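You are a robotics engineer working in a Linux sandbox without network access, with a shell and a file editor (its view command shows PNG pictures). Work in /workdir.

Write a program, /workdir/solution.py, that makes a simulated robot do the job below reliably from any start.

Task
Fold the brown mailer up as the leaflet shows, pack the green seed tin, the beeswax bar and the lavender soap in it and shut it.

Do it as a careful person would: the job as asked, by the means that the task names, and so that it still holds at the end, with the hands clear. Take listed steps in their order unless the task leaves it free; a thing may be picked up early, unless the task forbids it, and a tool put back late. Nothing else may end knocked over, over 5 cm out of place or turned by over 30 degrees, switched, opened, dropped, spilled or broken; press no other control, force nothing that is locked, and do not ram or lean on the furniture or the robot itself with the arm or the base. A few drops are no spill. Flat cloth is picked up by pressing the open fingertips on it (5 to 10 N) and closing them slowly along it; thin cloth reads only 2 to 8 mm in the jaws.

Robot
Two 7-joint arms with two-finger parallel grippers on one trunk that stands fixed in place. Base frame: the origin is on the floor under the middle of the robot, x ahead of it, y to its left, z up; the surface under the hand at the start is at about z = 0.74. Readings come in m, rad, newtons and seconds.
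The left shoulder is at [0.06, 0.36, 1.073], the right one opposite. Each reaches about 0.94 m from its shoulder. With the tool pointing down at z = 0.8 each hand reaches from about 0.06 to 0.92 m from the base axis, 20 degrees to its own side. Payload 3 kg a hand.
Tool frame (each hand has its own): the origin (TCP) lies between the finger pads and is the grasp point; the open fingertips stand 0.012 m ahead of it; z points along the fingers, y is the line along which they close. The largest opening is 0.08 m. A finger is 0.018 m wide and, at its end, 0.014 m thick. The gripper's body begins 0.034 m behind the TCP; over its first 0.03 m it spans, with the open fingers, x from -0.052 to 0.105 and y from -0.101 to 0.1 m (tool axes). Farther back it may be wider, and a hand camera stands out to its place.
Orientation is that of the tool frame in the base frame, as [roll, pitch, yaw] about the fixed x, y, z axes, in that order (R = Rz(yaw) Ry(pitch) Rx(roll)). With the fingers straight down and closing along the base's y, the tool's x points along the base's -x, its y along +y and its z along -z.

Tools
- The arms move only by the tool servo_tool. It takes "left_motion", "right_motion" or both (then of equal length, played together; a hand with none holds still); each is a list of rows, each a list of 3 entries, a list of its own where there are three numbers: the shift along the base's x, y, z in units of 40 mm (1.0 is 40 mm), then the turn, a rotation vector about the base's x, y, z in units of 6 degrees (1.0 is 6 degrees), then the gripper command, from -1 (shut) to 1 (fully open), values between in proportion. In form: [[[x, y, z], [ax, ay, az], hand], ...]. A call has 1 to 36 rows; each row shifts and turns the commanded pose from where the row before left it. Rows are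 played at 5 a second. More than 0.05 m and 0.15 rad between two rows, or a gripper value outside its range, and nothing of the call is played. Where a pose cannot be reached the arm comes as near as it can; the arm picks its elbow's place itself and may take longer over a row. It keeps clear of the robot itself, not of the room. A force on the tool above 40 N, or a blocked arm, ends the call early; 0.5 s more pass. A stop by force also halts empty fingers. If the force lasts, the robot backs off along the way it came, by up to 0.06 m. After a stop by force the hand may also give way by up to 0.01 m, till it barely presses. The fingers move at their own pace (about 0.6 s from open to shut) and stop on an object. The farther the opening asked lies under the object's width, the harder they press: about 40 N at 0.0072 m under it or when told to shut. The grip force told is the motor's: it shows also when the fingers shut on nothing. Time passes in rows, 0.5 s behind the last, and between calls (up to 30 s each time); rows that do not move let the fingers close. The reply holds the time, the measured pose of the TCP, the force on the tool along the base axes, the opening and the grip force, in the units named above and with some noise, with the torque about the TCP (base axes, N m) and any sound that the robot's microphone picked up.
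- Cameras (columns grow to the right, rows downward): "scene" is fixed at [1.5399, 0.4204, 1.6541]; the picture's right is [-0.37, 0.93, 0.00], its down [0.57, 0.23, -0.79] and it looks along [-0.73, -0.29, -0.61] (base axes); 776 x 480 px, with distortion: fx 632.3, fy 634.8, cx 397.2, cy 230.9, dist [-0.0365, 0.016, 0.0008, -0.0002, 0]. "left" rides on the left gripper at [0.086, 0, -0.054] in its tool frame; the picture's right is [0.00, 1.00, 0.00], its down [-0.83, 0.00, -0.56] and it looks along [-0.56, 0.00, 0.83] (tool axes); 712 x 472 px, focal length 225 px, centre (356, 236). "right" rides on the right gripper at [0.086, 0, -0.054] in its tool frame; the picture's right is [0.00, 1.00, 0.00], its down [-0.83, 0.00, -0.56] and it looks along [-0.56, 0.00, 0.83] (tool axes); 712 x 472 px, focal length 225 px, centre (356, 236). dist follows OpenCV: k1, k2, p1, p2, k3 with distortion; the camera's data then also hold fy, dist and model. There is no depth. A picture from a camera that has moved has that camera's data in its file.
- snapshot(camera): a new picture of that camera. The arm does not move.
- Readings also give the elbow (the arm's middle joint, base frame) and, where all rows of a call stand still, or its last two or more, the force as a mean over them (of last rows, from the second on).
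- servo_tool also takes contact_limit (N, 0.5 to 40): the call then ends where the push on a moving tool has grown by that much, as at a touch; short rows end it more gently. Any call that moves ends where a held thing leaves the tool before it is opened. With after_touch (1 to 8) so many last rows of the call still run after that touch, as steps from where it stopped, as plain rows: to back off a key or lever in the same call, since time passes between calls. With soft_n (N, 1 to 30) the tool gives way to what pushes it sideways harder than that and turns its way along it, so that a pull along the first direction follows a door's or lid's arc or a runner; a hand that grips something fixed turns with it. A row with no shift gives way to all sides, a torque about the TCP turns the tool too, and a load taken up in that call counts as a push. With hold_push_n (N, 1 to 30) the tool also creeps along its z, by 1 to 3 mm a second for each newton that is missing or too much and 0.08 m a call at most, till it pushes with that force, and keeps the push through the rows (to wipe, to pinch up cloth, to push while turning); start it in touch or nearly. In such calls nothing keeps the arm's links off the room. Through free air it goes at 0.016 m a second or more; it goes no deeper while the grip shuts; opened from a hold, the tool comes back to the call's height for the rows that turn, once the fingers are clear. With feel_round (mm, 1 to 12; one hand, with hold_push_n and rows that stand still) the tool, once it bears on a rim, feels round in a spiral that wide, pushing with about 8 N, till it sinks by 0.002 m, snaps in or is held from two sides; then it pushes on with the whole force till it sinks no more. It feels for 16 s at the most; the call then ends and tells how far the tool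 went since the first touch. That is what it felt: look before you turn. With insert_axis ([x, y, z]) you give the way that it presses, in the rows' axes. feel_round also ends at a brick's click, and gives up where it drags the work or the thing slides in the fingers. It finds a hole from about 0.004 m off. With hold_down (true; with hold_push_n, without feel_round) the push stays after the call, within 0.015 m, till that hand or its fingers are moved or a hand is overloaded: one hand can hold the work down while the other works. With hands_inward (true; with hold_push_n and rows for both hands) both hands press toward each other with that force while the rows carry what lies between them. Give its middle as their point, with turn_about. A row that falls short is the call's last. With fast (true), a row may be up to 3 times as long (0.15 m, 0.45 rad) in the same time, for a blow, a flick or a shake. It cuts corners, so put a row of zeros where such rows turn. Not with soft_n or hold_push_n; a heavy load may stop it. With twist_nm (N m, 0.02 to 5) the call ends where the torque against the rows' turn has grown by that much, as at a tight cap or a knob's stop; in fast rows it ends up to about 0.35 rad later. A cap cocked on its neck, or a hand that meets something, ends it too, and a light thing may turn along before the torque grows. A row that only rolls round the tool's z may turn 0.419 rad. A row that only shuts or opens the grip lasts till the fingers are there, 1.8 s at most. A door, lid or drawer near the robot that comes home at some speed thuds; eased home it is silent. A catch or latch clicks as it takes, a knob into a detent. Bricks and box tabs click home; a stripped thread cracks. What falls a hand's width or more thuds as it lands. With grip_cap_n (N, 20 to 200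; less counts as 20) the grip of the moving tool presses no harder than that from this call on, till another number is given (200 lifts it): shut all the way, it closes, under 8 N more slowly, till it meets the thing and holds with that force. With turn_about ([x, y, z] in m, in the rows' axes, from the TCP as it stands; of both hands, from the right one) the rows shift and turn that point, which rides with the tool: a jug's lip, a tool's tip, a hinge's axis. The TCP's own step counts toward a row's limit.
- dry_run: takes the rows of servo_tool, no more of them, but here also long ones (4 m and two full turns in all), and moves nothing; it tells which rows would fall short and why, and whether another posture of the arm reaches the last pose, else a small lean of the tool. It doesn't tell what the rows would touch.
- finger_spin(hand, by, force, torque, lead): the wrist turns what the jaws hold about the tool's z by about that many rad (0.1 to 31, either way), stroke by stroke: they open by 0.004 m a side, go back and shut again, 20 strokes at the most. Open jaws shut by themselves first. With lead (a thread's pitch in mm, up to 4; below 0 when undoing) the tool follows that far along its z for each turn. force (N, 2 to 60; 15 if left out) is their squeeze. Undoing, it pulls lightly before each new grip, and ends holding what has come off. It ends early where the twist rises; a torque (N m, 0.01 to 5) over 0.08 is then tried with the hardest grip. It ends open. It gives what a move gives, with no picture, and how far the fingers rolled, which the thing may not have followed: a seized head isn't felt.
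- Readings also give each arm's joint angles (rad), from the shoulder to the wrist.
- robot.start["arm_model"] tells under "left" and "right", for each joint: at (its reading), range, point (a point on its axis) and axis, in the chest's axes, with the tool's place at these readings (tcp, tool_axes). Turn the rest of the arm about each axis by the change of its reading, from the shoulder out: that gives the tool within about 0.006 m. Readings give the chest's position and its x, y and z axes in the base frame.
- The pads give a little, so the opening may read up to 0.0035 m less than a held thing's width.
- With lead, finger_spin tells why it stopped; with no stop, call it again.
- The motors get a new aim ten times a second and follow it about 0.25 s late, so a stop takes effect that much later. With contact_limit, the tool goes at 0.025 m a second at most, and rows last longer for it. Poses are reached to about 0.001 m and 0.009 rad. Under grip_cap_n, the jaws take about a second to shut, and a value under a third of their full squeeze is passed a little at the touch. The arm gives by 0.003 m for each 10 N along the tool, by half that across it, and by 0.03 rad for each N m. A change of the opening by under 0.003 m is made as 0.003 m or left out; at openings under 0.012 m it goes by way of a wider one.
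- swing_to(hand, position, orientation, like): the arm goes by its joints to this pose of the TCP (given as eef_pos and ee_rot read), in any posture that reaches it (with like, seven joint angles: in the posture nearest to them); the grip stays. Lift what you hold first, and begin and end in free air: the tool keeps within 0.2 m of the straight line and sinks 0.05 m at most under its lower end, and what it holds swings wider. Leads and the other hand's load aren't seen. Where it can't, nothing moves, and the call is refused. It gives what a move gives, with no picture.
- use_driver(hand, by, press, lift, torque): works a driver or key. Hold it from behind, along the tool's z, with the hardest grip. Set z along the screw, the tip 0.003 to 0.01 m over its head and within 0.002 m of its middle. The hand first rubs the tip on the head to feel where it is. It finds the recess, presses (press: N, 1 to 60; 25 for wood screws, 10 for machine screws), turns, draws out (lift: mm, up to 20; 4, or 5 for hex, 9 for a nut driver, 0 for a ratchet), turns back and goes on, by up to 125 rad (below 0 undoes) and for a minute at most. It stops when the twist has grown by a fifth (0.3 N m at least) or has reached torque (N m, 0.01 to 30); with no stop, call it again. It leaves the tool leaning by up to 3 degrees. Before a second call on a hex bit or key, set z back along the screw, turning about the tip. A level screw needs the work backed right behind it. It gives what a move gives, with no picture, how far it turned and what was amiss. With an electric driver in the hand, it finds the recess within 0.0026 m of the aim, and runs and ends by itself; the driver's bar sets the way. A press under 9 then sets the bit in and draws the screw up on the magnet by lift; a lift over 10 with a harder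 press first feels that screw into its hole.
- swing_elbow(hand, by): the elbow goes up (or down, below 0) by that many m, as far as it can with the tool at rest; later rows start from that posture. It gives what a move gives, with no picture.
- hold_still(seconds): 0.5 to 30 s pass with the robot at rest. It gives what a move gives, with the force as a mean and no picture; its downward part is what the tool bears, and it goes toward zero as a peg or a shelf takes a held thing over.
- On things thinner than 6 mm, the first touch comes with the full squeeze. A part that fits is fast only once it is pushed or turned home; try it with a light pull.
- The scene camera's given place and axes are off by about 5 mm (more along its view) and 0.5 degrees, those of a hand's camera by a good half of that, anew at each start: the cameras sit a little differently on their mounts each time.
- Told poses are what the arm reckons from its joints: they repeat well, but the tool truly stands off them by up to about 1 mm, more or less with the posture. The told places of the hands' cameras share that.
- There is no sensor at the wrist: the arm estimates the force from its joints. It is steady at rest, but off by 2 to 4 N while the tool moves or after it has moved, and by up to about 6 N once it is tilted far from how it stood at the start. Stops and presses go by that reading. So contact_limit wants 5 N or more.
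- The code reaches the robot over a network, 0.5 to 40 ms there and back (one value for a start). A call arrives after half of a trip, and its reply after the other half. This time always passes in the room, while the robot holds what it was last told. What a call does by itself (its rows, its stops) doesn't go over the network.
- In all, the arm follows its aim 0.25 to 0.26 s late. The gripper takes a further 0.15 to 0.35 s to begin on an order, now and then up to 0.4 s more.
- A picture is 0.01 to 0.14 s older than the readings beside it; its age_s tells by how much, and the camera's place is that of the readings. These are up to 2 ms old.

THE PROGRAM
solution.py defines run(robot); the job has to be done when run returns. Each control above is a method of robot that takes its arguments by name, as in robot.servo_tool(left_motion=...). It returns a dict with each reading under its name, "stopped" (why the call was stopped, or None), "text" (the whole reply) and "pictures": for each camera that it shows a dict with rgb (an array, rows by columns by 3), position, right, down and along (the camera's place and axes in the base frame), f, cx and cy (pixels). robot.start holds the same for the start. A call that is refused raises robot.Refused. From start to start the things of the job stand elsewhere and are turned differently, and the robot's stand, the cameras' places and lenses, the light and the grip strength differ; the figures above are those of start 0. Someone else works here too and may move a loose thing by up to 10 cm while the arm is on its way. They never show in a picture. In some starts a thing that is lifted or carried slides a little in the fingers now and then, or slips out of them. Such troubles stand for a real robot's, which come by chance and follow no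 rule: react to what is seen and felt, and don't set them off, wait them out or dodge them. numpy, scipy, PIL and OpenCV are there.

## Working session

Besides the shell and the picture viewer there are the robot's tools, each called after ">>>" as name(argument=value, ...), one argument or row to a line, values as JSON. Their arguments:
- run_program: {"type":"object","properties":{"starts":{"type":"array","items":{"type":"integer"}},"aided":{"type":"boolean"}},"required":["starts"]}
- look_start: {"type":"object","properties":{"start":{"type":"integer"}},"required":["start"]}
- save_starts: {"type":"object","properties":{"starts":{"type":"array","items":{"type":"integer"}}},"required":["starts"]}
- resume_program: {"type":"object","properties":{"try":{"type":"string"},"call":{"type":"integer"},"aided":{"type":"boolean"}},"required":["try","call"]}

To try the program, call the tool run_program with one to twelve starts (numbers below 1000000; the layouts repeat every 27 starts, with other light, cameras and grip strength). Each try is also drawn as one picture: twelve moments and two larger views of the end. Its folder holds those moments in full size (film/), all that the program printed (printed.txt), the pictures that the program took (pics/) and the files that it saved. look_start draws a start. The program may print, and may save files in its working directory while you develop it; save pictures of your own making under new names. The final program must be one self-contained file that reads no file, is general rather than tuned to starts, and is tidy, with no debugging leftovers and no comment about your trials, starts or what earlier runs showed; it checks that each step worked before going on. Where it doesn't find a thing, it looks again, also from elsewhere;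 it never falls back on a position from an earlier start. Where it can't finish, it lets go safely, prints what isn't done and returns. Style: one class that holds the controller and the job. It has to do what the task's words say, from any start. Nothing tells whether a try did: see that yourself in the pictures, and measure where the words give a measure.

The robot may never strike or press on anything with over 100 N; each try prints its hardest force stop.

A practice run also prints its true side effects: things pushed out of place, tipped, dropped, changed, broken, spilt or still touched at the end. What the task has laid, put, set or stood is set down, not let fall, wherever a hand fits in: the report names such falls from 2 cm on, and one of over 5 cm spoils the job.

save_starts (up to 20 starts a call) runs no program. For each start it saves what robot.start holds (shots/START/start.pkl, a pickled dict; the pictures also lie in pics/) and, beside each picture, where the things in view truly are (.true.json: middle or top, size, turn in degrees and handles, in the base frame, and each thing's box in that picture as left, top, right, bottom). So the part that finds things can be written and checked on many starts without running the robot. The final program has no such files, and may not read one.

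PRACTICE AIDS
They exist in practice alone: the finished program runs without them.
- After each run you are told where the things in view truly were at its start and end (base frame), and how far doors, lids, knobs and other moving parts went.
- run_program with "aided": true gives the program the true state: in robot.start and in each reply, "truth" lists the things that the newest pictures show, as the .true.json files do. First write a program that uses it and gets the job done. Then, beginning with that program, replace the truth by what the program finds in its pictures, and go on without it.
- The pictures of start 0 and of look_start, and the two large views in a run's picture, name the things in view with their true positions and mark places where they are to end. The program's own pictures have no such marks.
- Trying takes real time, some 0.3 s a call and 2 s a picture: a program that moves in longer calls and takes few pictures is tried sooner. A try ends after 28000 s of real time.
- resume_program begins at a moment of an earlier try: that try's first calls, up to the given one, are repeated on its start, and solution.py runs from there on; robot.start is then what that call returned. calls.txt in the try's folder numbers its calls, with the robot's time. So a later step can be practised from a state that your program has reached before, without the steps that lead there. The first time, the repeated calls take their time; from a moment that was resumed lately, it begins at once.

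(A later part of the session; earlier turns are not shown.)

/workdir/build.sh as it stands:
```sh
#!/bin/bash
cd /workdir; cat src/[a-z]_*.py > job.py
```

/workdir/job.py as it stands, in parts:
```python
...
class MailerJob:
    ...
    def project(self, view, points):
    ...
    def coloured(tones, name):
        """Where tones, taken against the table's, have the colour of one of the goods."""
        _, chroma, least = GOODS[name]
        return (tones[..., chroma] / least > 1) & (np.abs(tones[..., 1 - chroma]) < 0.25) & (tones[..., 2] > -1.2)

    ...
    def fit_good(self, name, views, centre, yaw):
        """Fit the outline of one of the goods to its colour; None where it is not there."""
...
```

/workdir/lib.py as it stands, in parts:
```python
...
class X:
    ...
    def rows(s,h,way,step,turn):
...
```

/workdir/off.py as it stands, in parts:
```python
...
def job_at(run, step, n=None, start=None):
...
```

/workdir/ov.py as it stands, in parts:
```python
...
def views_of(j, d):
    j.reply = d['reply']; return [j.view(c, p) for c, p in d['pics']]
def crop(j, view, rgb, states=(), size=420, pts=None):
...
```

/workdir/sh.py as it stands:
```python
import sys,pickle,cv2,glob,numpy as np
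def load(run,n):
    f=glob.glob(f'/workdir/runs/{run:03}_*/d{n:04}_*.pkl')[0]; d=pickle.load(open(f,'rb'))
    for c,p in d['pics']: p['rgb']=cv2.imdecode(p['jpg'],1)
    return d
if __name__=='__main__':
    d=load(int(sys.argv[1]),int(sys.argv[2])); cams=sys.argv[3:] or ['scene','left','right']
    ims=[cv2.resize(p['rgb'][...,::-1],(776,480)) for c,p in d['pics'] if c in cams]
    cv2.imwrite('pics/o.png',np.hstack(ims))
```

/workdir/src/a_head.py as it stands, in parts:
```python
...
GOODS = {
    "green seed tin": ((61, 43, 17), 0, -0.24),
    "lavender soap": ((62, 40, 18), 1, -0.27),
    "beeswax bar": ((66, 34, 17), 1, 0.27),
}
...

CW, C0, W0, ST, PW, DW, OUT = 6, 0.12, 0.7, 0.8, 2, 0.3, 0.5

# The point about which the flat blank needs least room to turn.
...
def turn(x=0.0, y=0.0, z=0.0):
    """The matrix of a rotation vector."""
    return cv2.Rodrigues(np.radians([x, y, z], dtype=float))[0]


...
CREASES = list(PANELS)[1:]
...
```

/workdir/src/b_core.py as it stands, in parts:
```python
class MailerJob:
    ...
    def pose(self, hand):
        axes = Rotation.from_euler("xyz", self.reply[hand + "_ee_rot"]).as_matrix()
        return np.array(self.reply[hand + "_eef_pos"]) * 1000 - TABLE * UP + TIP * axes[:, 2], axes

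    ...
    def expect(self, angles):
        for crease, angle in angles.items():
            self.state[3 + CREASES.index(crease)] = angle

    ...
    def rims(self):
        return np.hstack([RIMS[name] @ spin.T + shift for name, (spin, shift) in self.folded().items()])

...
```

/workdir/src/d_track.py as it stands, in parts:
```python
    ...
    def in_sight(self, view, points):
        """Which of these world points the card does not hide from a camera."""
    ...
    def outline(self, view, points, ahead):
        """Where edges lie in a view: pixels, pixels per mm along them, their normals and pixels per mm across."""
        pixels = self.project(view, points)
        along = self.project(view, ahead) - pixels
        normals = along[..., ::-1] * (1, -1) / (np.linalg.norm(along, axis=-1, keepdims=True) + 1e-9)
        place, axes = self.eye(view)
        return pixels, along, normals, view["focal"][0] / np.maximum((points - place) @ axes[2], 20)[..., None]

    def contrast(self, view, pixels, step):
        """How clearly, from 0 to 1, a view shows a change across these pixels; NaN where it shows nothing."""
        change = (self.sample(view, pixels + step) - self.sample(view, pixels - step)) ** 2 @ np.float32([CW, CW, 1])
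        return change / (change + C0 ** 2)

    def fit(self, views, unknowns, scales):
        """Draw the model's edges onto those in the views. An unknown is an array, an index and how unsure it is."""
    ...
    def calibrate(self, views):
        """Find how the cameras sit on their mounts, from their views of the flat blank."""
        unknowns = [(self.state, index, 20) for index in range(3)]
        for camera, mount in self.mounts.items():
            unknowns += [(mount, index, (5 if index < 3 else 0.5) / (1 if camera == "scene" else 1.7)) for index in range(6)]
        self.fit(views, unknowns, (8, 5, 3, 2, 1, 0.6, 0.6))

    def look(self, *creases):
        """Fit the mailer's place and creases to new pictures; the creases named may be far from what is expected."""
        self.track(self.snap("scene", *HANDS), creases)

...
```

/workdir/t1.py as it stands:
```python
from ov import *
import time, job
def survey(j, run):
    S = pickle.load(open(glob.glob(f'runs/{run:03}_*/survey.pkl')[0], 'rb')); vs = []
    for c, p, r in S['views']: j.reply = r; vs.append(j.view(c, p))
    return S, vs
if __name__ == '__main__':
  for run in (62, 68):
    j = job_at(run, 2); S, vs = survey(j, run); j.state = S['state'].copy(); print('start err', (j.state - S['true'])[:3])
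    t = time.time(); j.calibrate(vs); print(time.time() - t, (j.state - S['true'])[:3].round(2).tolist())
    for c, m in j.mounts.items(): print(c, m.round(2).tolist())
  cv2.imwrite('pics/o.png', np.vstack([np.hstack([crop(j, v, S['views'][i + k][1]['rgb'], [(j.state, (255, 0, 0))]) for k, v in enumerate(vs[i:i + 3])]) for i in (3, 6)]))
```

View /workdir/pics/o1.png

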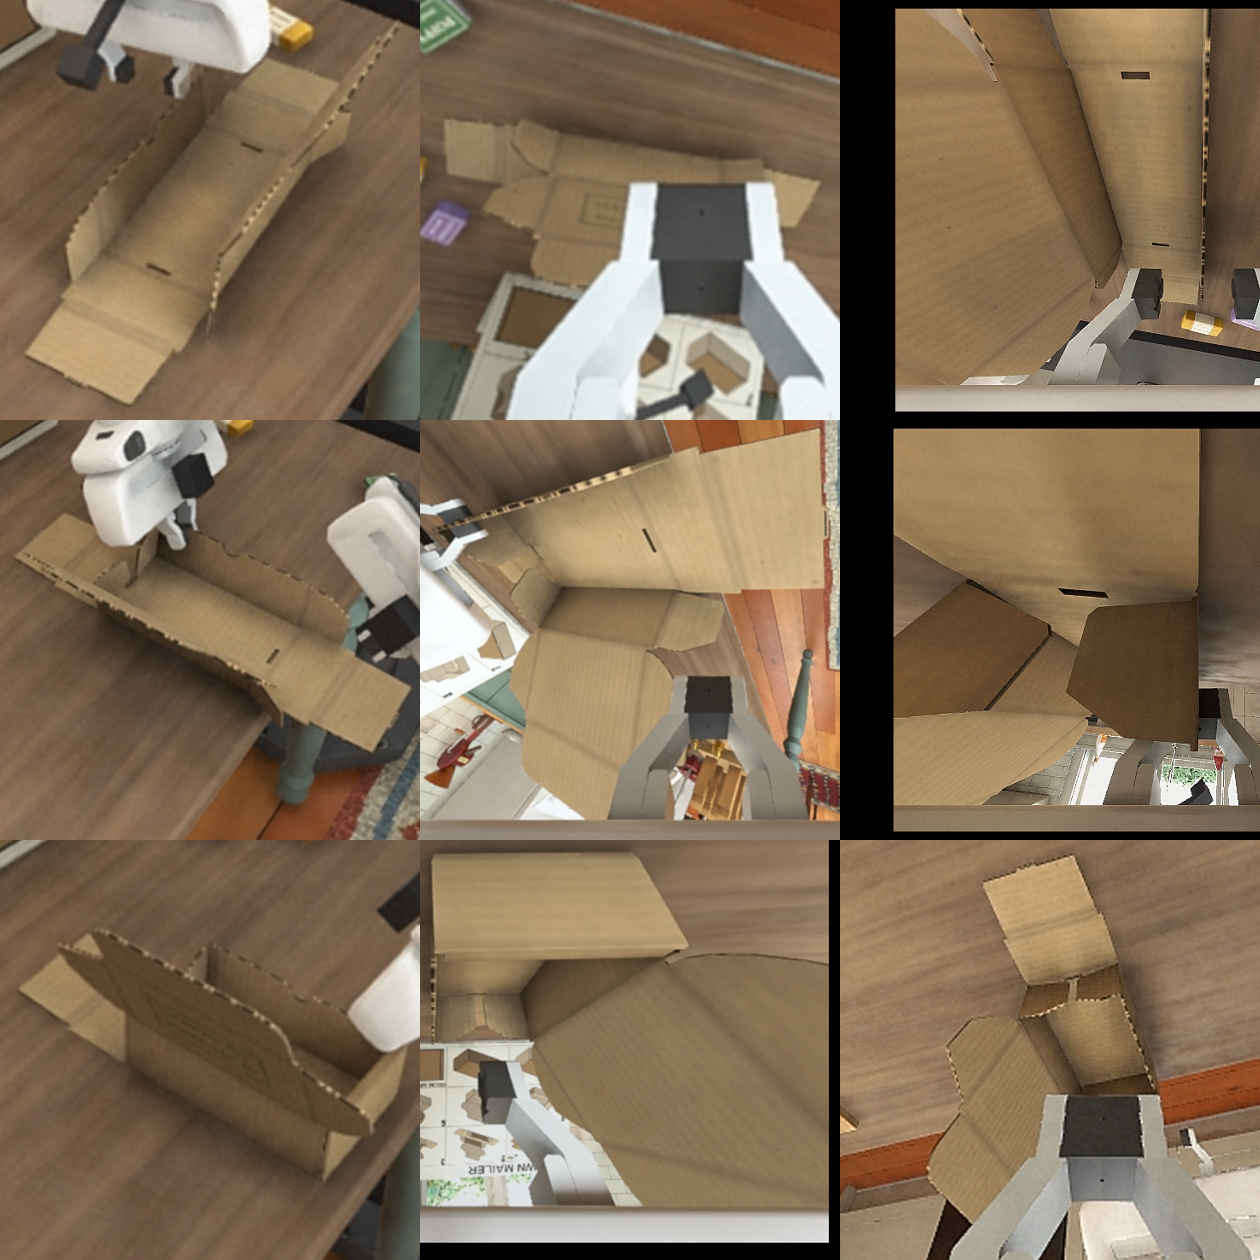

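View /workdir/pics/o.png

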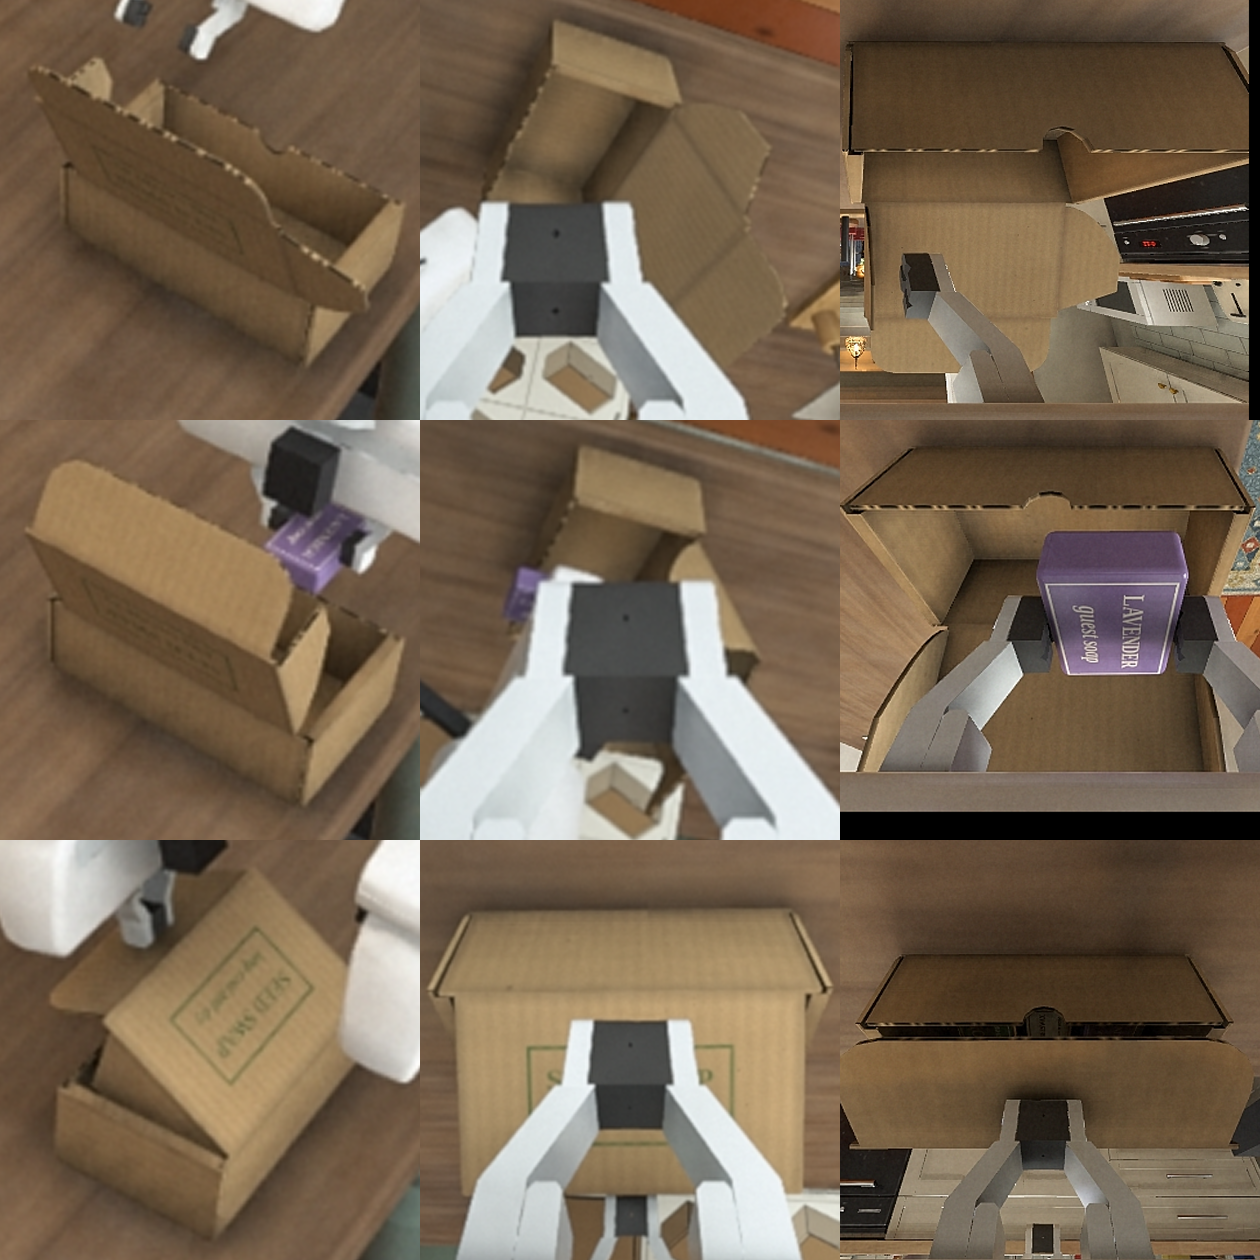

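```bash
cd /workdir; python3 - <<'E'
s=open('src/d_track.py').read()
s=s.replace('''    def look(self, *creases):''','''    def agreement(self, views, scale, shifts=np.zeros((1, 3)), every=1):
        """How well the model's edges lie on those in the views, with the mailer moved by each of these shifts."""
        points, ahead, beside = self.rims()[:, ::every]
        score = np.zeros(len(shifts))
        for view in views:
            seen = self.in_sight(view, beside)
            pixels, _, normals, size = self.outline(view, points[seen] + shifts[:, None], ahead[seen] + shifts[:, None])
            score += np.nansum(self.contrast(view, pixels, normals * np.hypot(scale * size, 1)) - BASE, 1)
        return score * every

    def search(self, views, reach, swing, step):
        """The likeliest places and turns of the mailer, within so many mm and degrees of what is expected."""
        steps = np.arange(-reach, reach + 1, step)
        shifts = np.array([(x, y, 0.0) for x in steps for y in steps if np.hypot(x, y) <= reach + step])
        expected, found = self.state.copy(), []
        for by in np.arange(-swing, swing + 1, step / 2):
            self.state[2] = expected[2] + by
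            scores = self.agreement(views, 0.7 * step, shifts, step - 1)
            found += [(scores[index], np.append(expected[:2] + shifts[index, :2], self.yaw)) for index in np.argsort(-scores)[:3]]
        self.state[:] = expected
        places = []
        for _, place in sorted(found, key=lambda option: -option[0]):
            if all(np.linalg.norm((place - other) * (1, 1, 2)) > 2.5 * step for other in places):
                places.append(place)
        return places[:2]

    def track(self, views, creases):
        """Fit the model to these views from several guesses, and keep the best fit."""
        expected = self.state.copy()
        unknowns = [(self.state, index, 15) for index in range(3)]
        unknowns += [(self.state, 3 + index, 10 if crease in creases else UN) for index, crease in enumerate(CREASES)]
        fits = []
        for place in [expected[:3], *self.search(views, 24, 8, 4), *self.search(views, 128, 40, 8)]:
            self.state[:] = *place, *expected[3:]
            self.fit(views, unknowns[:3], (3, 1.5))
            for crease in creases:
                was, scores = self.angle(crease), {}
                for angle in range(-32, 141, 4):
                    self.expect({crease: angle})
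                    scores[angle] = self.agreement(views, 2)[0] - PR * min(abs(angle - was), 40)
                self.expect({crease: max(scores, key=scores.get)})
            self.fit(views, unknowns, (2, 1, 0.6))
            fits.append((self.agreement(views, 0.8)[0], self.state.copy()))
        self.fits = fits
        self.state[:] = max(fits, key=lambda fit: fit[0])[1]

    def look(self, *creases):''')
open('src/d_track.py','w').write(s)
s=open('src/a_head.py').read()
s=s.replace("CW, C0, W0, ST, PW, DW, OUT = 6, 0.12, 0.7, 0.8, 2, 0.3, 0.5","CW, C0, W0, ST, PW, DW, OUT = 6, 0.12, 0.7, 0.8, 2, 0.3, 0.5\nBASE, UN, PR = 0.3, 3, 0.05")
open('src/a_head.py','w').write(s)
E
./build.sh
cat > t2.py <<'E'
"""t2.py run[,run] [n...] [K=v...] : tracker on the dumped looks"""
from ov import *
from t1 import survey
import time, job, os
SH = dict(zip(CREASES, "fw bw lid tk rfe rbe ro rt ri rw lfe lbe lo lt li lw".split()))
def prepared(run):
    src = run
    while not glob.glob(f'runs/{src:03}_*/survey.pkl'): src -= 1
    j = job_at(src, 2); S, vs = survey(j, src); j.mounts = {c: np.zeros(6) for c in j.mounts}; j.state = S['state'].copy(); j.calibrate(vs); return j
def fmt(e, lim=2.5): return f"{e[0]:5.1f} {e[1]:5.1f} {e[2]:5.1f} " + " ".join(f"{SH[k]}={v:.0f}" for k, v in zip(CREASES, e[3:]) if abs(v) > lim)
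if __name__ == '__main__':
    for a in sys.argv[2:]:
        if '=' in a: k, v = a.split('='); setattr(job, k, eval(v))
    ns = [int(a) for a in sys.argv[2:] if '=' not in a]; rows = []; E = []
    for run in map(int, sys.argv[1].split(',')):
        j = prepared(run); err = 0; last = None
        for n in ns or sorted(int(f[-13:-9]) for f in glob.glob(f'runs/{run:03}_*/d*_look.pkl')):
            d = load(run, n); j.state = d['state'].copy()
            if last is not None and not ns: j.state += err * (np.abs(d['state'] - last) < 1e-6)
            j.held, j.packed, j.goods = d['held'], d['packed'], d['goods']
            start = j.state.copy(); vs = views_of(j, d); t = time.time(); j.track(vs, d['creases']); t = time.time() - t
            err = j.state - d['true']; last = d['true']; E.append(err)
            est = j.state.copy(); j.state = d['true'].copy(); ts = j.agreement(vs, 0.8)[0]; j.state = est
            print(f"{n} {d['where'][5:40]:22.22} {t:.1f}s t{d['T']['brown mailer']['tilt']:.0f} ERR {fmt(err):48} |was {fmt(start - d['true'], 6):30} | {ts:.0f}", [round(f[0]) for f in j.fits])
            if ns: rows.append(np.hstack([crop(j, v, p['rgb'], [(d['true'], (0, 255, 0)), (j.state, (255, 0, 0))]) for v, (c, p) in zip(vs, d['pics'])]))
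    E = np.array(E); print('rms', np.sqrt((E ** 2).mean(0)), 'mean', E.mean(0)[:3])
    if rows: cv2.imwrite('pics/o.png', np.vstack(rows))
E
export OMP_NUM_THREADS=1; (python3 t2.py 68 > /tmp/a.txt &  python3 t2.py 69 > /tmp/b.txt; wait); cat /tmp/a.txt /tmp/b.txt
```

```text
62 716<lay_out:1070       0.8s t0 ERR   1.0  -1.2  -0.1                                |was   0.0   0.0   0.0              | 208 [227, 227, 227, 227, 227]
69 716<lay_out:1079       0.8s t0 ERR   0.5  -0.4  -0.0                                |was  -1.5  -2.4  -0.1              | 175 [185, 185, 185, 185, 9]
75 716<push_round:1118<la 0.8s t0 ERR   0.1  -0.3   0.1 lw=-3                          |was   0.6   0.4  -2.2              | 175 [182, 182, 182, 182, -22]
80 716<push_round:1118<la 0.8s t0 ERR   0.0   0.2   0.3 lw=-3                          |was  -5.7   0.0  -3.2              | 133 [142, 142, 142, 142, 12]
88 716<lay_out:1079       0.8s t0 ERR  -0.3   0.6  -0.0 lw=-3                          |was  -1.3   2.9  -0.2              | 131 [137, 137, 137, 137, 15]
94 716<push_round:1118<la 0.8s t0 ERR   0.2  -0.6   0.3                                |was   5.3  11.2  -0.5              | 142 [146, 146, 146, 146, -8]
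98 716<lay_out:1079       0.8s t0 ERR   0.2  -0.5   0.4                                |was   0.1   0.4   0.6              | 149 [156, 156, 156, 156, 6]
104 716<push_round:1118<la 0.8s t0 ERR  -1.3  -0.2  -0.1                                |was  -1.9  -1.7  -1.3              | 138 [148, 148, 148, 148, -1]
111 716<push_round:1118<la 0.8s t0 ERR   0.6  -0.7  -0.2                                |was  -0.9   1.8  -1.5              | 185 [196, 196, 196, 196, 11]
117 716<lay_out:1083       0.8s t0 ERR   0.6  -1.0  -0.2                                |was   1.2  -0.5  -0.3              | 261 [271, 271, 271, 271, 14]
121 716<pin:1126<fold_fron 0.8s t0 ERR   0.9  -0.4  -0.3 lbe=3                          |was   0.6  -1.0  -0.2              | 201 [216, 216, 216, 216, -35]
128 716<fold_front:1141    0.8s t0 ERR   1.5  -1.5  -0.2                                |was   0.5  -0.0  -0.2              | 110 [136, 136, 136, 136, -12]
143 716<fold_front:1159    1.7s t0 ERR   0.7  -0.5  -0.2                                |was   0.1  -4.7  -2.3              | 297 [311, 311, 311, 311, 311]
147 716<pin:1126<crease_ba 0.9s t0 ERR   0.3  -0.1  -0.3 lw=4                           |was   0.7  -0.5  -0.2              | 250 [263, 263, 263, 263, -6]
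155 716<take_hold:988<crea 0.9s t0 ERR   1.1  -1.2  -0.3                                |was   0.1  -0.1  -0.3              | 135 [183, 183, 183, 183, 170]
172 716<crease_back:1183   2.6s t0 ERR   0.7  -4.3   2.0                                |was   2.7 -12.0  -0.2 fw=13        | 123 [257, 257, 257, 257, 84]
176 716<pin:1126<fold_wall 0.8s t0 ERR   1.1  -1.2   0.0                                |was   0.7  -1.5   0.0              | 195 [225, 225, 225, 225, 4]
193 716<recover:1497       14.8s t0 ERR   1.5  -1.7  -0.0 lw=3                           |was  -0.5   7.0  -2.4              | 258 [275, 279, 258, 279, 25]
198 716<recover:1499       15.1s t0 ERR   1.1  -1.9  -0.0 lid=3 lbe=-3 li=-3 lw=3        |was   1.5  -1.7  -0.0              | 219 [257, 257, 253, 257, 60]
202 716<pin:1126<fold_wall 0.8s t0 ERR   1.5  -1.8  -0.0 li=-3 lw=3                     |was   1.1  -1.9  -0.0              | 165 [222, 222, 222, 222, -24]
219 716<recover:1497       14.8s t0 ERR   1.6  -1.5  -0.0 tk=-3 lt=3 li=-4               |was  -0.9   2.2  -0.8              | 212 [272, 272, 269, 272, 9]
224 716<recover:1499       14.4s t0 ERR   0.9  -1.9  -0.0 lid=3 lbe=-15 lt=3 li=-5       |was   1.6  -1.5  -0.0              | 219 [242, 242, 245, 242, 52]
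rms [0.9 1.4 0.5 0.6 1.1 1.1 1.1 0.6 1.1 0.8 0.8 0.8 1.  0.8 3.5 0.6 1.1 1.6 2.2] mean [ 0.6 -1.   0.1]
175 719                    0.9s t0 ERR   0.9  -4.1   2.0                                |was   0.0   0.0   0.0              | 125 [259, 259, 259, 259, -12]
179 719<pin:1129<fold_wall 0.8s t0 ERR   1.1  -1.3   0.0                                |was   0.9  -1.3   0.0              | 194 [222, 222, 222, 222, 3]
202 719<fold_walls:1222    3.8s t0 ERR   0.6  -0.4  -0.2 bw=-3 lid=4 rfe=-5 rbe=8 lfe=-6 lbe=5 |was   1.7 -12.1  -0.2 rfe=-10 rbe=9 lfe=-10 lbe=9 | 248 [254, 254, 254, 254, 139]
208 719<take_hold:991<sett 0.8s t0 ERR   0.5  -1.5  -0.1 rfe=-3 rbe=6 lfe=-4            |was   0.6  -0.4  -0.2 rbe=8        | 198 [219, 219, 218, 219, 107]
220 719<settle:1035<fold_e 0.9s t0 ERR   1.0  -0.9   0.4 lfe=-3                         |was   1.1  -1.6  -0.1 rbe=6        | 252 [275, 275, 275, 275, 42]
225 719<take_hold:991<fold 0.9s t0 ERR  -0.4  -0.8   0.3                                |was   1.0  -0.9   0.4              | 239 [281, 281, 281, 281, 128]
232 719<fold_ears:1253     0.9s t0 ERR   1.0  -2.3   0.2 lfe=-3                         |was  -2.2  -4.4  -2.8              | 193 [244, 244, 243, 244, 211]
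249 719<fold_ears:1268     3.6s t0 ERR   0.8  -0.8   0.5                                |was   1.2  -2.3   0.2              | 275 [327, 327, 328, 327, 326]
254 719<take_hold:991<fold 1.0s t0 ERR   1.1  -0.9   0.2                                |was   0.8  -0.8   0.5              | 266 [319, 319, 319, 319, 328]
263 719<fold_ears:1253     0.9s t0 ERR   0.7  -0.4   0.1                                |was  -0.3   2.3   3.5              | 239 [279, 279, 279, 279, 32]
279 719<fold_ears:1268     3.6s t0 ERR   0.7  -1.0   0.3                                |was   0.7  -0.4   0.1              | 273 [303, 303, 303, 303, 70]
284 719<take_hold:991<roll 0.9s t0 ERR   1.3  -1.2   0.2                                |was   0.7  -1.0   0.3              | 269 [304, 304, 304, 304, 302]
300 719<roll_side:1309     0.9s t0 ERR   1.1  -0.5   0.0                                |was   0.3   1.8   3.2              | 231 [267, 267, 267, 267, 266]
336 719<roll_side:1343     1.7s t0 ERR   0.5  -0.4   0.7 lo=7 li=3                      |was   3.3  -0.5  -0.1              | 206 [224, 224, 223, 224, 23]
341 719<take_hold:991<roll 0.9s t0 ERR  -0.3  -0.4   0.8 lo=8 li=4                      |was   0.5  -0.4   0.7 lo=7         | 211 [243, 243, 243, 243, 29]
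348 719<roll_side:1309     0.9s t0 ERR   1.5  -0.8   0.1 li=5                           |was  -0.5  -1.0  -0.2 lo=8         | 171 [202, 202, 202, 202, 196]
384 719<roll_side:1343     1.8s t0 ERR   0.6  -0.8   0.5 lfe=3 lbe=3 lo=5 lt=3 li=5     |was   1.7  -0.6   0.3              | 195 [207, 207, 207, 207, 36]
390 719<take_hold:991<fold 0.9s t0 ERR   0.7   0.1  -0.1 rt=-3 lfe=3 lbe=3 lt=3 li=5    |was   0.6  -0.8   0.5              | 239 [233, 233, 233, 233, 246]
397 719<fold_wing:1369     0.7s t0 ERR   0.9  -0.8   0.1 lid=3 rt=-3 lt=3 li=4          |was   0.3   1.7  -0.3              | 180 [200, 200, 198, 198, 198]
412 719<fold_wing:1379     2.6s t0 ERR   0.5  -1.1   0.7 lid=3 rt=-3 lfe=3 lo=5 lt=6 li=4 |was   0.7  -1.0   0.1              | 196 [206, 206, 205, 206, 73]
418 719<take_hold:991<fold 0.9s t0 ERR   0.3  -1.4   0.4 rt=-3 lfe=4 lo=3 lt=5 li=5     |was   0.5  -1.1   0.7              | 232 [239, 239, 239, 239, 16]
427 719<fold_wing:1369     0.8s t0 ERR  -1.1  -1.0   0.6 rt=-3 lfe=5 lo=6 lt=6 li=5     |was   0.7  -3.0   0.3              | 178 [191, 191, 191, 191, 5]
442 719<fold_wing:1379     2.7s t0 ERR   0.7  -0.8   0.4 lfe=7 lo=6 lt=6 li=4           |was  -1.1  -0.6   0.7              | 231 [231, 231, 231, 231, 230]
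447 719<take_hold:991<fold 0.9s t0 ERR   1.6  -1.6   0.3 lfe=8 lo=3 lt=5 li=4           |was   0.7  -0.8   0.4 lfe=7 lt=6   | 245 [257, 257, 257, 257, 27]
455 719<take_hold:991<fold 0.8s t0 ERR   0.8   0.3   0.4 ro=3 rw=3 lfe=10 lo=-3 lt=6 li=6 |was   1.6  -1.8   0.2 lfe=8        | 106 [127, 134, 122, 42, 129]
472 719<fold_tuck:1395     2.7s t0 ERR   0.1  -1.8   0.6 lfe=10 lt=5 li=5               |was   1.8  -0.9   0.4 lfe=10 lt=6  | 237 [242, 242, 242, 242, 56]
490 719<pack:891           0.9s t0 ERR   1.3  -1.8   0.6 lfe=10 lbe=3 lt=5 li=5         |was   0.1  -1.8   0.6 lfe=10       | 194 [226, 226, 226, 226, 82]
514 719<pack:891           0.9s t0 ERR   1.9  -1.2   0.5 lfe=10 lbe=3 lt=4 li=5         |was   1.3  -1.8   0.6 lfe=10       | 200 [220, 220, 220, 220, 89]
538 719<pack:891           0.9s t0 ERR   1.6  -1.4   0.5 lfe=9 lbe=3 lt=4 li=5          |was   1.9  -1.2   0.5 lfe=10       | 197 [224, 224, 223, 224, 68]
550 719<take_hold:991<sett 0.8s t0 ERR   0.8  -1.3   0.4 lfe=10 lbe=4 lo=5 lt=4 li=5    |was   1.6  -1.4   0.5 lfe=9        | 225 [233, 233, 232, 233, 140]
562 719<settle:1035<shut:1 0.8s t0 ERR  -0.3  -1.9   0.1 lfe=10 lbe=3 lt=4 li=5         |was   0.2  -1.7   0.0 lfe=10       | 279 [321, 321, 320, 321, 308]
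569 719<shut:1416          0.8s t0 ERR   1.5  -1.1   0.3 lid=-14 tk=23 lfe=11 lbe=3 lt=5 li=6 |was   0.5  -0.7  -0.1 lid=-12 tk=22 lfe=10 | 183 [131, 131, 130, 131, 82]
594 719<shut:1438          1.7s t0 ERR   0.7  -1.5   0.1 tk=4 lfe=11 lbe=3 lt=5 li=6    |was   1.5  -4.1   0.3 lfe=11       | 251 [281, 281, 281, 281, 281]
rms [1.  1.3 0.5 1.1 1.3 2.9 4.2 1.6 2.2 0.8 1.5 0.8 1.2 6.  2.2 3.  3.5 3.7 1. ] mean [ 0.8 -1.1  0.4]
```

```bash
cd /workdir
python3 - <<'E'
from sh import *
rows=[]
for n in (500,545):
    d=load(69,n); rows.append(np.hstack([cv2.resize(p['rgb'][...,::-1],(712,472)) for c,p in d['pics']][-2:]))
rows.append(np.hstack([load(69,n)['pics'][-1][1]['rgb'][...,::-1] for n in (477,481)]))
cv2.imwrite('pics/o.png',np.vstack(rows))
d=load(69,384); print({k:v.get('now') for k,v in d['T'].items() if 'now' in v}); print(d['T']['brown mailer'])
E
cat t0.py; grep -n "GOOD" runs/068*/log.txt
```

```text
{'brown mailer front wall': 89.1, 'brown mailer right front ear': 89.7, 'brown mailer tuck flap': -0.5, 'brown mailer right lid wing': -1.0, 'brown mailer left front ear': 89.4, 'brown mailer lid': -21.5, 'brown mailer right back ear': 89.7, 'brown mailer back wall': 89.4, 'brown mailer left lid wing': 0.3, 'brown mailer right outer wall': 89.5, 'brown mailer left back ear': 89.4, 'brown mailer right inner wall': 88.5, 'brown mailer right wall top': 90.8, 'brown mailer left outer wall': 89.5, 'brown mailer left wall top': 91.4, 'brown mailer left inner wall': 87.9}
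{'name': 'brown mailer', 'centre': [0.614, 0.043, 0.741], 'size': [0.186, 0.103, 0.003], 'yaw': -92.0, 'tilt': 0, 'foot_top_z': [0.74, 0.743]}
import pickle,numpy as np,cv2,json,sys,time,types,warnings
from job import *
np.set_printoptions(precision=1,suppress=True,linewidth=200)
def truth(s):
    T={}
    for c in('scene','left','right'):
        for t in json.load(open(f'shots/{s}/pics/000_{c}.true.json'))['things']: T[t['name']]=t
    return T
class J(MailerJob):
    def match(s,*a): r=super().match(*a); s.sc=r[0]; return r
if __name__=='__main__':
  ims=[]
  for s in (list(map(int,sys.argv[1:])) or range(27)):
    t=time.time(); S=pickle.load(open(f'shots/{s}/start.pkl','rb')); T=truth(s); j=J(types.SimpleNamespace(start=S))
    V=[j.view(c,p) for c,p in S['pictures'].items()]
    ok=j.find_blank(V); m=T['brown mailer']; o=f"{s:2} {j.sc:.2f} {j.state[:2]-np.array(m['centre'][:2])*1000} {wrap(j.yaw-m['yaw']):.0f}"
    j.map_table(V); o+=f' | leaf {j.sc:.2f}'
    if j.leaflet and 'mailer leaflet' in T:
        l=T['mailer leaflet']; R=turn(z=j.leaflet[1]); o+=f" {(R.T@(j.leaflet[0]+R@[0,96.5,0]-np.array(l['centre'])*1000))[:2]} {wrap(j.leaflet[1]-l['yaw']):.0f}"
    for n in GOODS:
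        g=j.find_good(n,V,j.support>0); o+=f' | {j.sc:.2f}'
        if g: g=j.fit_good(n,V,*g)
        if g and n in T: o+=f" {g[0][:2]-np.array(T[n]['centre'][:2])*1000} {wrap(2*(g[1]-T[n]['yaw']))/2:.0f}"
    print(o,f'{time.time()-t:.0f}s')
    im=np.dstack([j.bare*200,(j.support>0)*120,j.unknown*255]).astype('u1')
    if j.leaflet: im[j.stencil([j.oblong(420,6)],*j.leaflet)]=255
    im=im[::-1,::-1].copy(); cv2.putText(im,str(s),(3,25),0,1,(0,255,255),2); ims.append(cv2.resize(im,None,fx=.66,fy=.66,interpolation=cv2.INTER_AREA))
  ims+=[ims[0]*0]*(-len(ims)%6); cv2.imwrite('pics/o.png',np.vstack([np.hstack(ims[i:i+6]) for i in range(0,len(ims),6)]))
12:  13 GOOD lavender soap [347. -61.   0.] -107.0 tilt 0 moved 0.0
14:  15 GOOD lavender soap [347. -61.   0.] -107.0 tilt 0 moved 0.0
16:  17 GOOD lavender soap [347. -61.   0.] -107.0 tilt 0 moved 0.0
23:  24 GOOD lavender soap [ 348. -185.    0.] -107.0 tilt 0 moved 1.0
26:  27 GOOD green seed tin [871.  72.   0.] 52.0 tilt 0 moved 0.0
28:  29 GOOD green seed tin [871.  72.   0.] 52.0 tilt 0 moved 0.0
30:  31 GOOD green seed tin [871.  72.   0.] 52.0 tilt 0 moved 0.0
38:  39 GOOD green seed tin [317. 130.   0.] -129.0 tilt 0 moved 1.5
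42:  43 GOOD beeswax bar [893. -77.   0.] 81.0 tilt 0 moved 0.0
44:  45 GOOD beeswax bar [893. -77.   0.] 81.0 tilt 0 moved 0.0
46:  47 GOOD beeswax bar [893. -77.   0.] 81.0 tilt 0 moved 0.0
55:  56 GOOD beeswax bar [ 297. -109.    0.] 81.0 tilt 0 moved 3.2
```

View /workdir/pics/o.png

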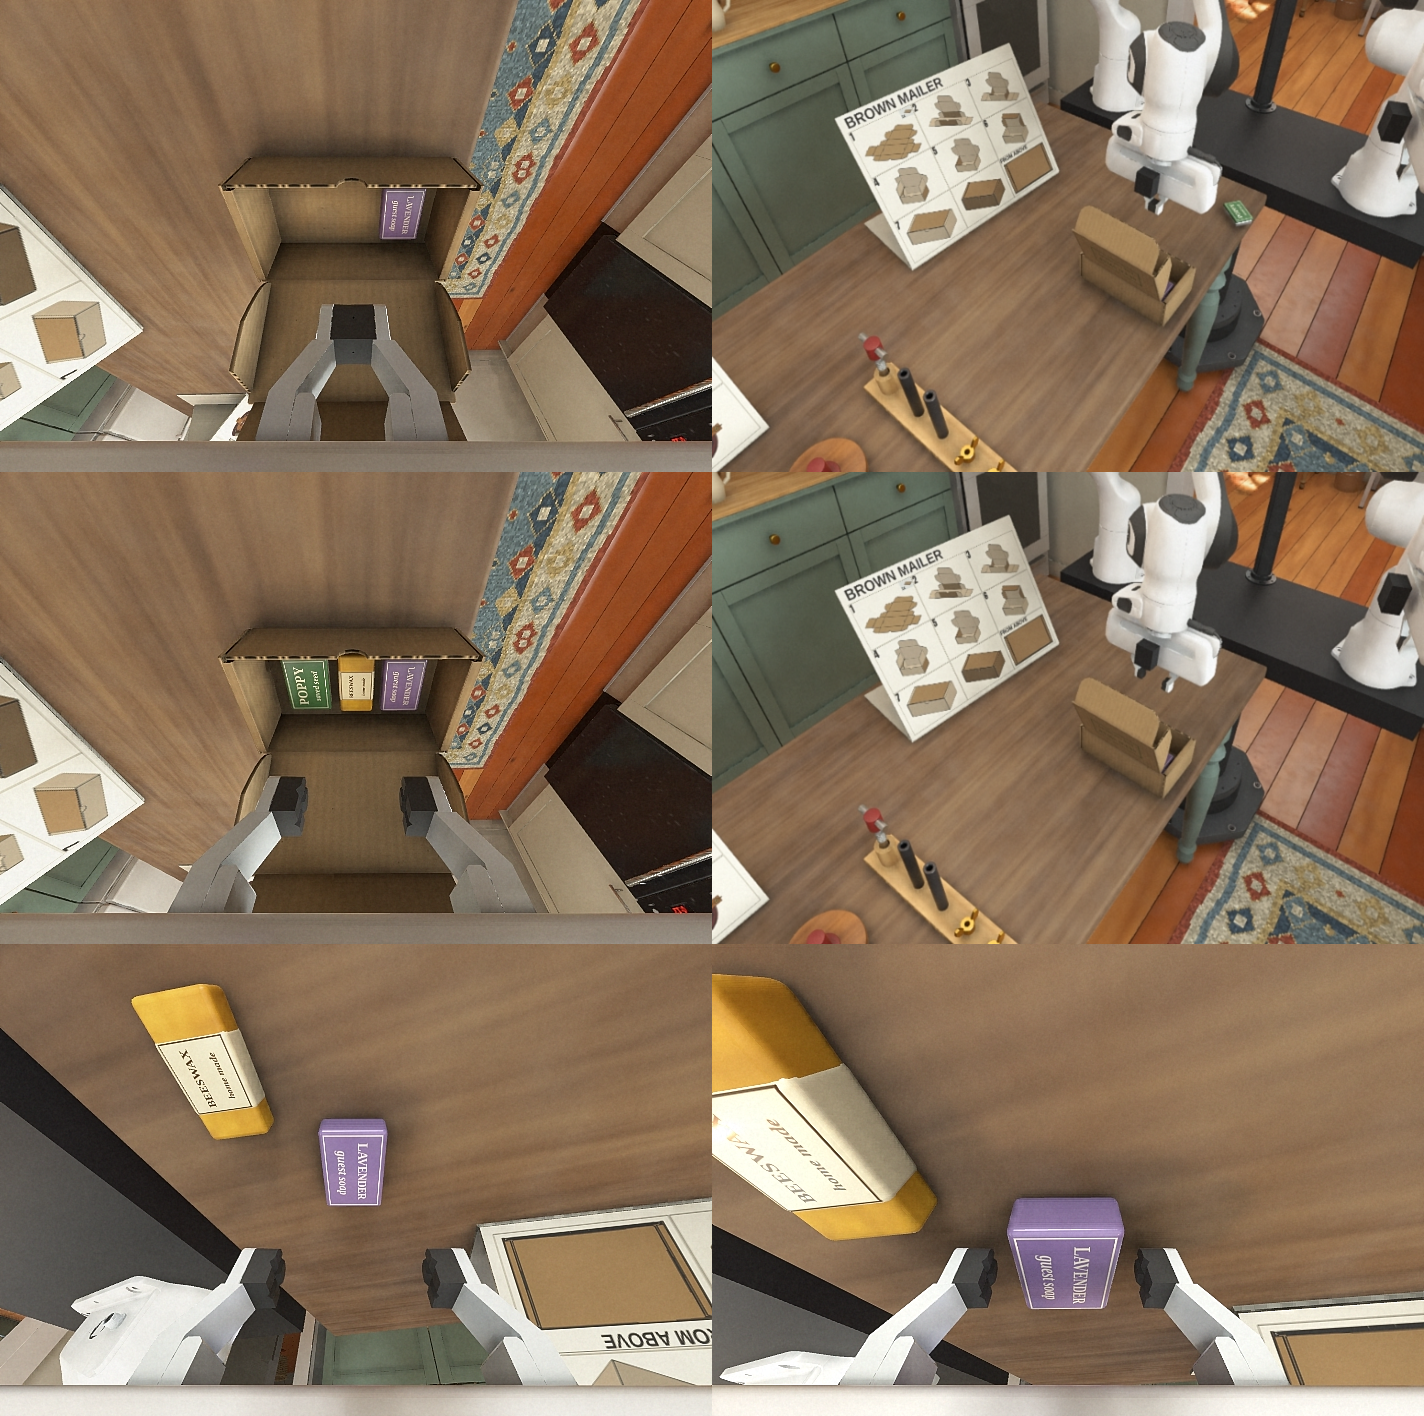

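```bash
cd /workdir; cat > t3.py <<'E'
"""t3.py run[,run] : fit_good on the dumped looks"""
from t2 import *
for run in map(int, sys.argv[1].split(',')):
    j = prepared(run)
    for f in sorted(glob.glob(f'runs/{run:03}_*/d*_good.pkl') + glob.glob(f'runs/{run:03}_*/d*_packed.pkl')):
        n = int(f.split('/d')[-1][:4]); d = load(run, n); j.state = d['true']; j.wood = d['wood']; j.packed = d['packed']
        d['pics'] = [p for p in d['pics'] if p[0] == d['hand']][-1:]; vs = views_of(j, d); o = ''
        for name in [d['name']] if 'name' in d else d['packed']:
            t = d['T'][name]; c = np.array([t['centre'][0] * 1000, t['centre'][1] * 1000, 3.0 * (name in j.packed)])
            for off in ((0, 0, 0), (5, -5, 0)):
                g = j.fit_good(name, vs, c + off, t['yaw'] + 2 * off[0])
                o += f" | {name[:5]} " + (f"{(g[0] - c)[:2] @ turn(z=t['yaw'])[:2, :2]} {g[1] - t['yaw']:.1f}" if g else "NONE")
        print(n, f"z{j.pose(d['hand'])[0][2]:.0f}", o)
E
python3 t3.py 68,69
```

```text
13 z77  | laven [-2.7  1.1] 0.3 | laven [-2.7  1.1] 0.3
15 z31  | laven [-3.   0.7] 1.0 | laven [-3.   1.3] -0.7
17 z7  | laven [-3.8  0.6] 0.9 | laven [-3.8  1.2] -0.7
24 z67  | laven [-1.8  0.8] 0.3 | laven [-1.8  1. ] -0.2
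27 z79  | green [2.1 2.1] 0.1 | green [2.5 2.3] 0.1
29 z34  | green [0.3 0.9] -0.9 | green [3.4 1.6] -0.0
31 z10  | green [-0.1  0.5] -0.4 | green [3.3 2.6] 0.1
39 z70  | green [-0.6  0.5] 0.7 | green [-1.4  0.3] 3.5
43 z80  | beesw [-2.2 -0.7] 0.4 | beesw [-2.2 -0.7] -0.3
45 z33  | beesw [-0.9 -0.6] -0.2 | beesw [-0.9 -0.6] -0.2
47 z10  | beesw [-0.3 -0.5] -0.1 | beesw [-0.3 -0.5] -0.1
56 z70  | beesw [-1.  -1.8] 0.3 | beesw [-1.1 -1.8] -0.3
477 z77  | laven [2.7 1.4] 0.7 | laven [2.7 1.4] 0.7
479 z31  | laven [3.8 1. ] -0.1 | laven [3.8 1.4] 1.0
481 z7  | laven [4.1 1.2] -0.5 | laven [4.1 1.2] -0.5
500 z151  | laven [-1.5 -3.1] 3.7 | laven [11.4  0.9] 0.3
503 z78  | green [-7.   0.8] 2.4 | green [-6.9  0.7] 3.0
505 z32  | green [-9.7  2.2] 0.1 | green [-9.7  2.2] 0.1
507 z8  | green [-13.    1.4] 0.1 | green [-13.    1.4] 0.1
524 z151  | laven [ 0.  -2.6] 4.1 | laven [12.8  1.6] 1.3 | green [ 0.5 -1. ] -3.4 | green [ 0.5 -1. ] -3.4
527 z76  | beesw [-2.5 -2.2] 0.1 | beesw [-2.5 -2.2] -0.1
529 z30  | beesw [-3.1 -2.1] -0.7 | beesw [-3.1 -2.1] -0.7
531 z6  | beesw [-4.2 -2.1] -1.0 | beesw [-4.2 -2.1] -1.0
545 z150  | laven [-1.4 -2.9] 3.8 | laven [11.4  1.2] 0.7 | green [ 1.2 -0.5] -2.6 | green [-11.9   3.3] -0.0 | beesw [-2.2  1.8] 0.5 | beesw [-1.  10.1] 21.5
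```

```bash
cd /workdir; cat > t4.py <<'E'
from t2 import *
ims=[]
for run,n in ((69,481),(69,505),(69,507),(69,531),(68,31),(69,545)):
    j = prepared(run); d = load(run, n); j.state = d['true']; j.wood = d['wood']; j.packed = d['packed']
    d['pics'] = [p for p in d['pics'] if p[0] == d['hand']][-1:]; v = views_of(j, d)[0]; name=d.get('name','green seed tin'); t=d['T'][name]
    c = np.array([t['centre'][0] * 1000, t['centre'][1] * 1000, 3.0 * (name in j.packed)])
    corners = np.array(list(itertools.product((-0.5, 0.5), (-0.5, 0.5), (0, 1)))) * GOODS[name][0]
    px=j.project(v,corners@turn(z=t['yaw']).T+c); im=d['pics'][0][1]['rgb'][...,::-1].copy(); m=j.coloured(v['tone']-j.wood[v['camera']],name)
    b=im.copy(); b[m]=(0,0,255); b[np.isnan(v['tone'][...,0])]//=3
    for p in px: cv2.circle(im,np.int32(p),2,(0,255,255),-1)
    x,y=np.int32(px.mean(0)); ims.append(np.vstack([cv2.resize(a[y-90:y+90,x-90:x+90],(240*1,240),interpolation=cv2.INTER_CUBIC) for a in (im,b)])); print(t)
cv2.imwrite('pics/o.png',np.hstack(ims))
E
python3 t4.py
```

```text
{'name': 'lavender soap', 'centre': [0.347, -0.185, 0.749], 'size': [0.062, 0.04, 0.018], 'yaw': -107.0, 'tilt': 0, 'foot_top_z': [0.74, 0.758]}
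{'name': 'green seed tin', 'centre': [0.317, 0.13, 0.748], 'size': [0.061, 0.043, 0.017], 'yaw': -129.0, 'tilt': 0, 'foot_top_z': [0.74, 0.757]}
{'name': 'green seed tin', 'centre': [0.317, 0.13, 0.748], 'size': [0.061, 0.043, 0.017], 'yaw': -129.0, 'tilt': 0, 'foot_top_z': [0.74, 0.757]}
{'name': 'beeswax bar', 'centre': [0.297, -0.109, 0.748], 'size': [0.066, 0.034, 0.017], 'yaw': 81.0, 'tilt': 0, 'foot_top_z': [0.74, 0.757]}
{'name': 'green seed tin', 'centre': [0.871, 0.072, 0.748], 'size': [0.061, 0.043, 0.017], 'yaw': 52.0, 'tilt': 0, 'foot_top_z': [0.74, 0.757]}
{'name': 'green seed tin', 'centre': [0.611, -0.001, 0.751], 'size': [0.061, 0.043, 0.017], 'yaw': 178.0, 'tilt': 0, 'foot_top_z': [0.743, 0.76]}
```

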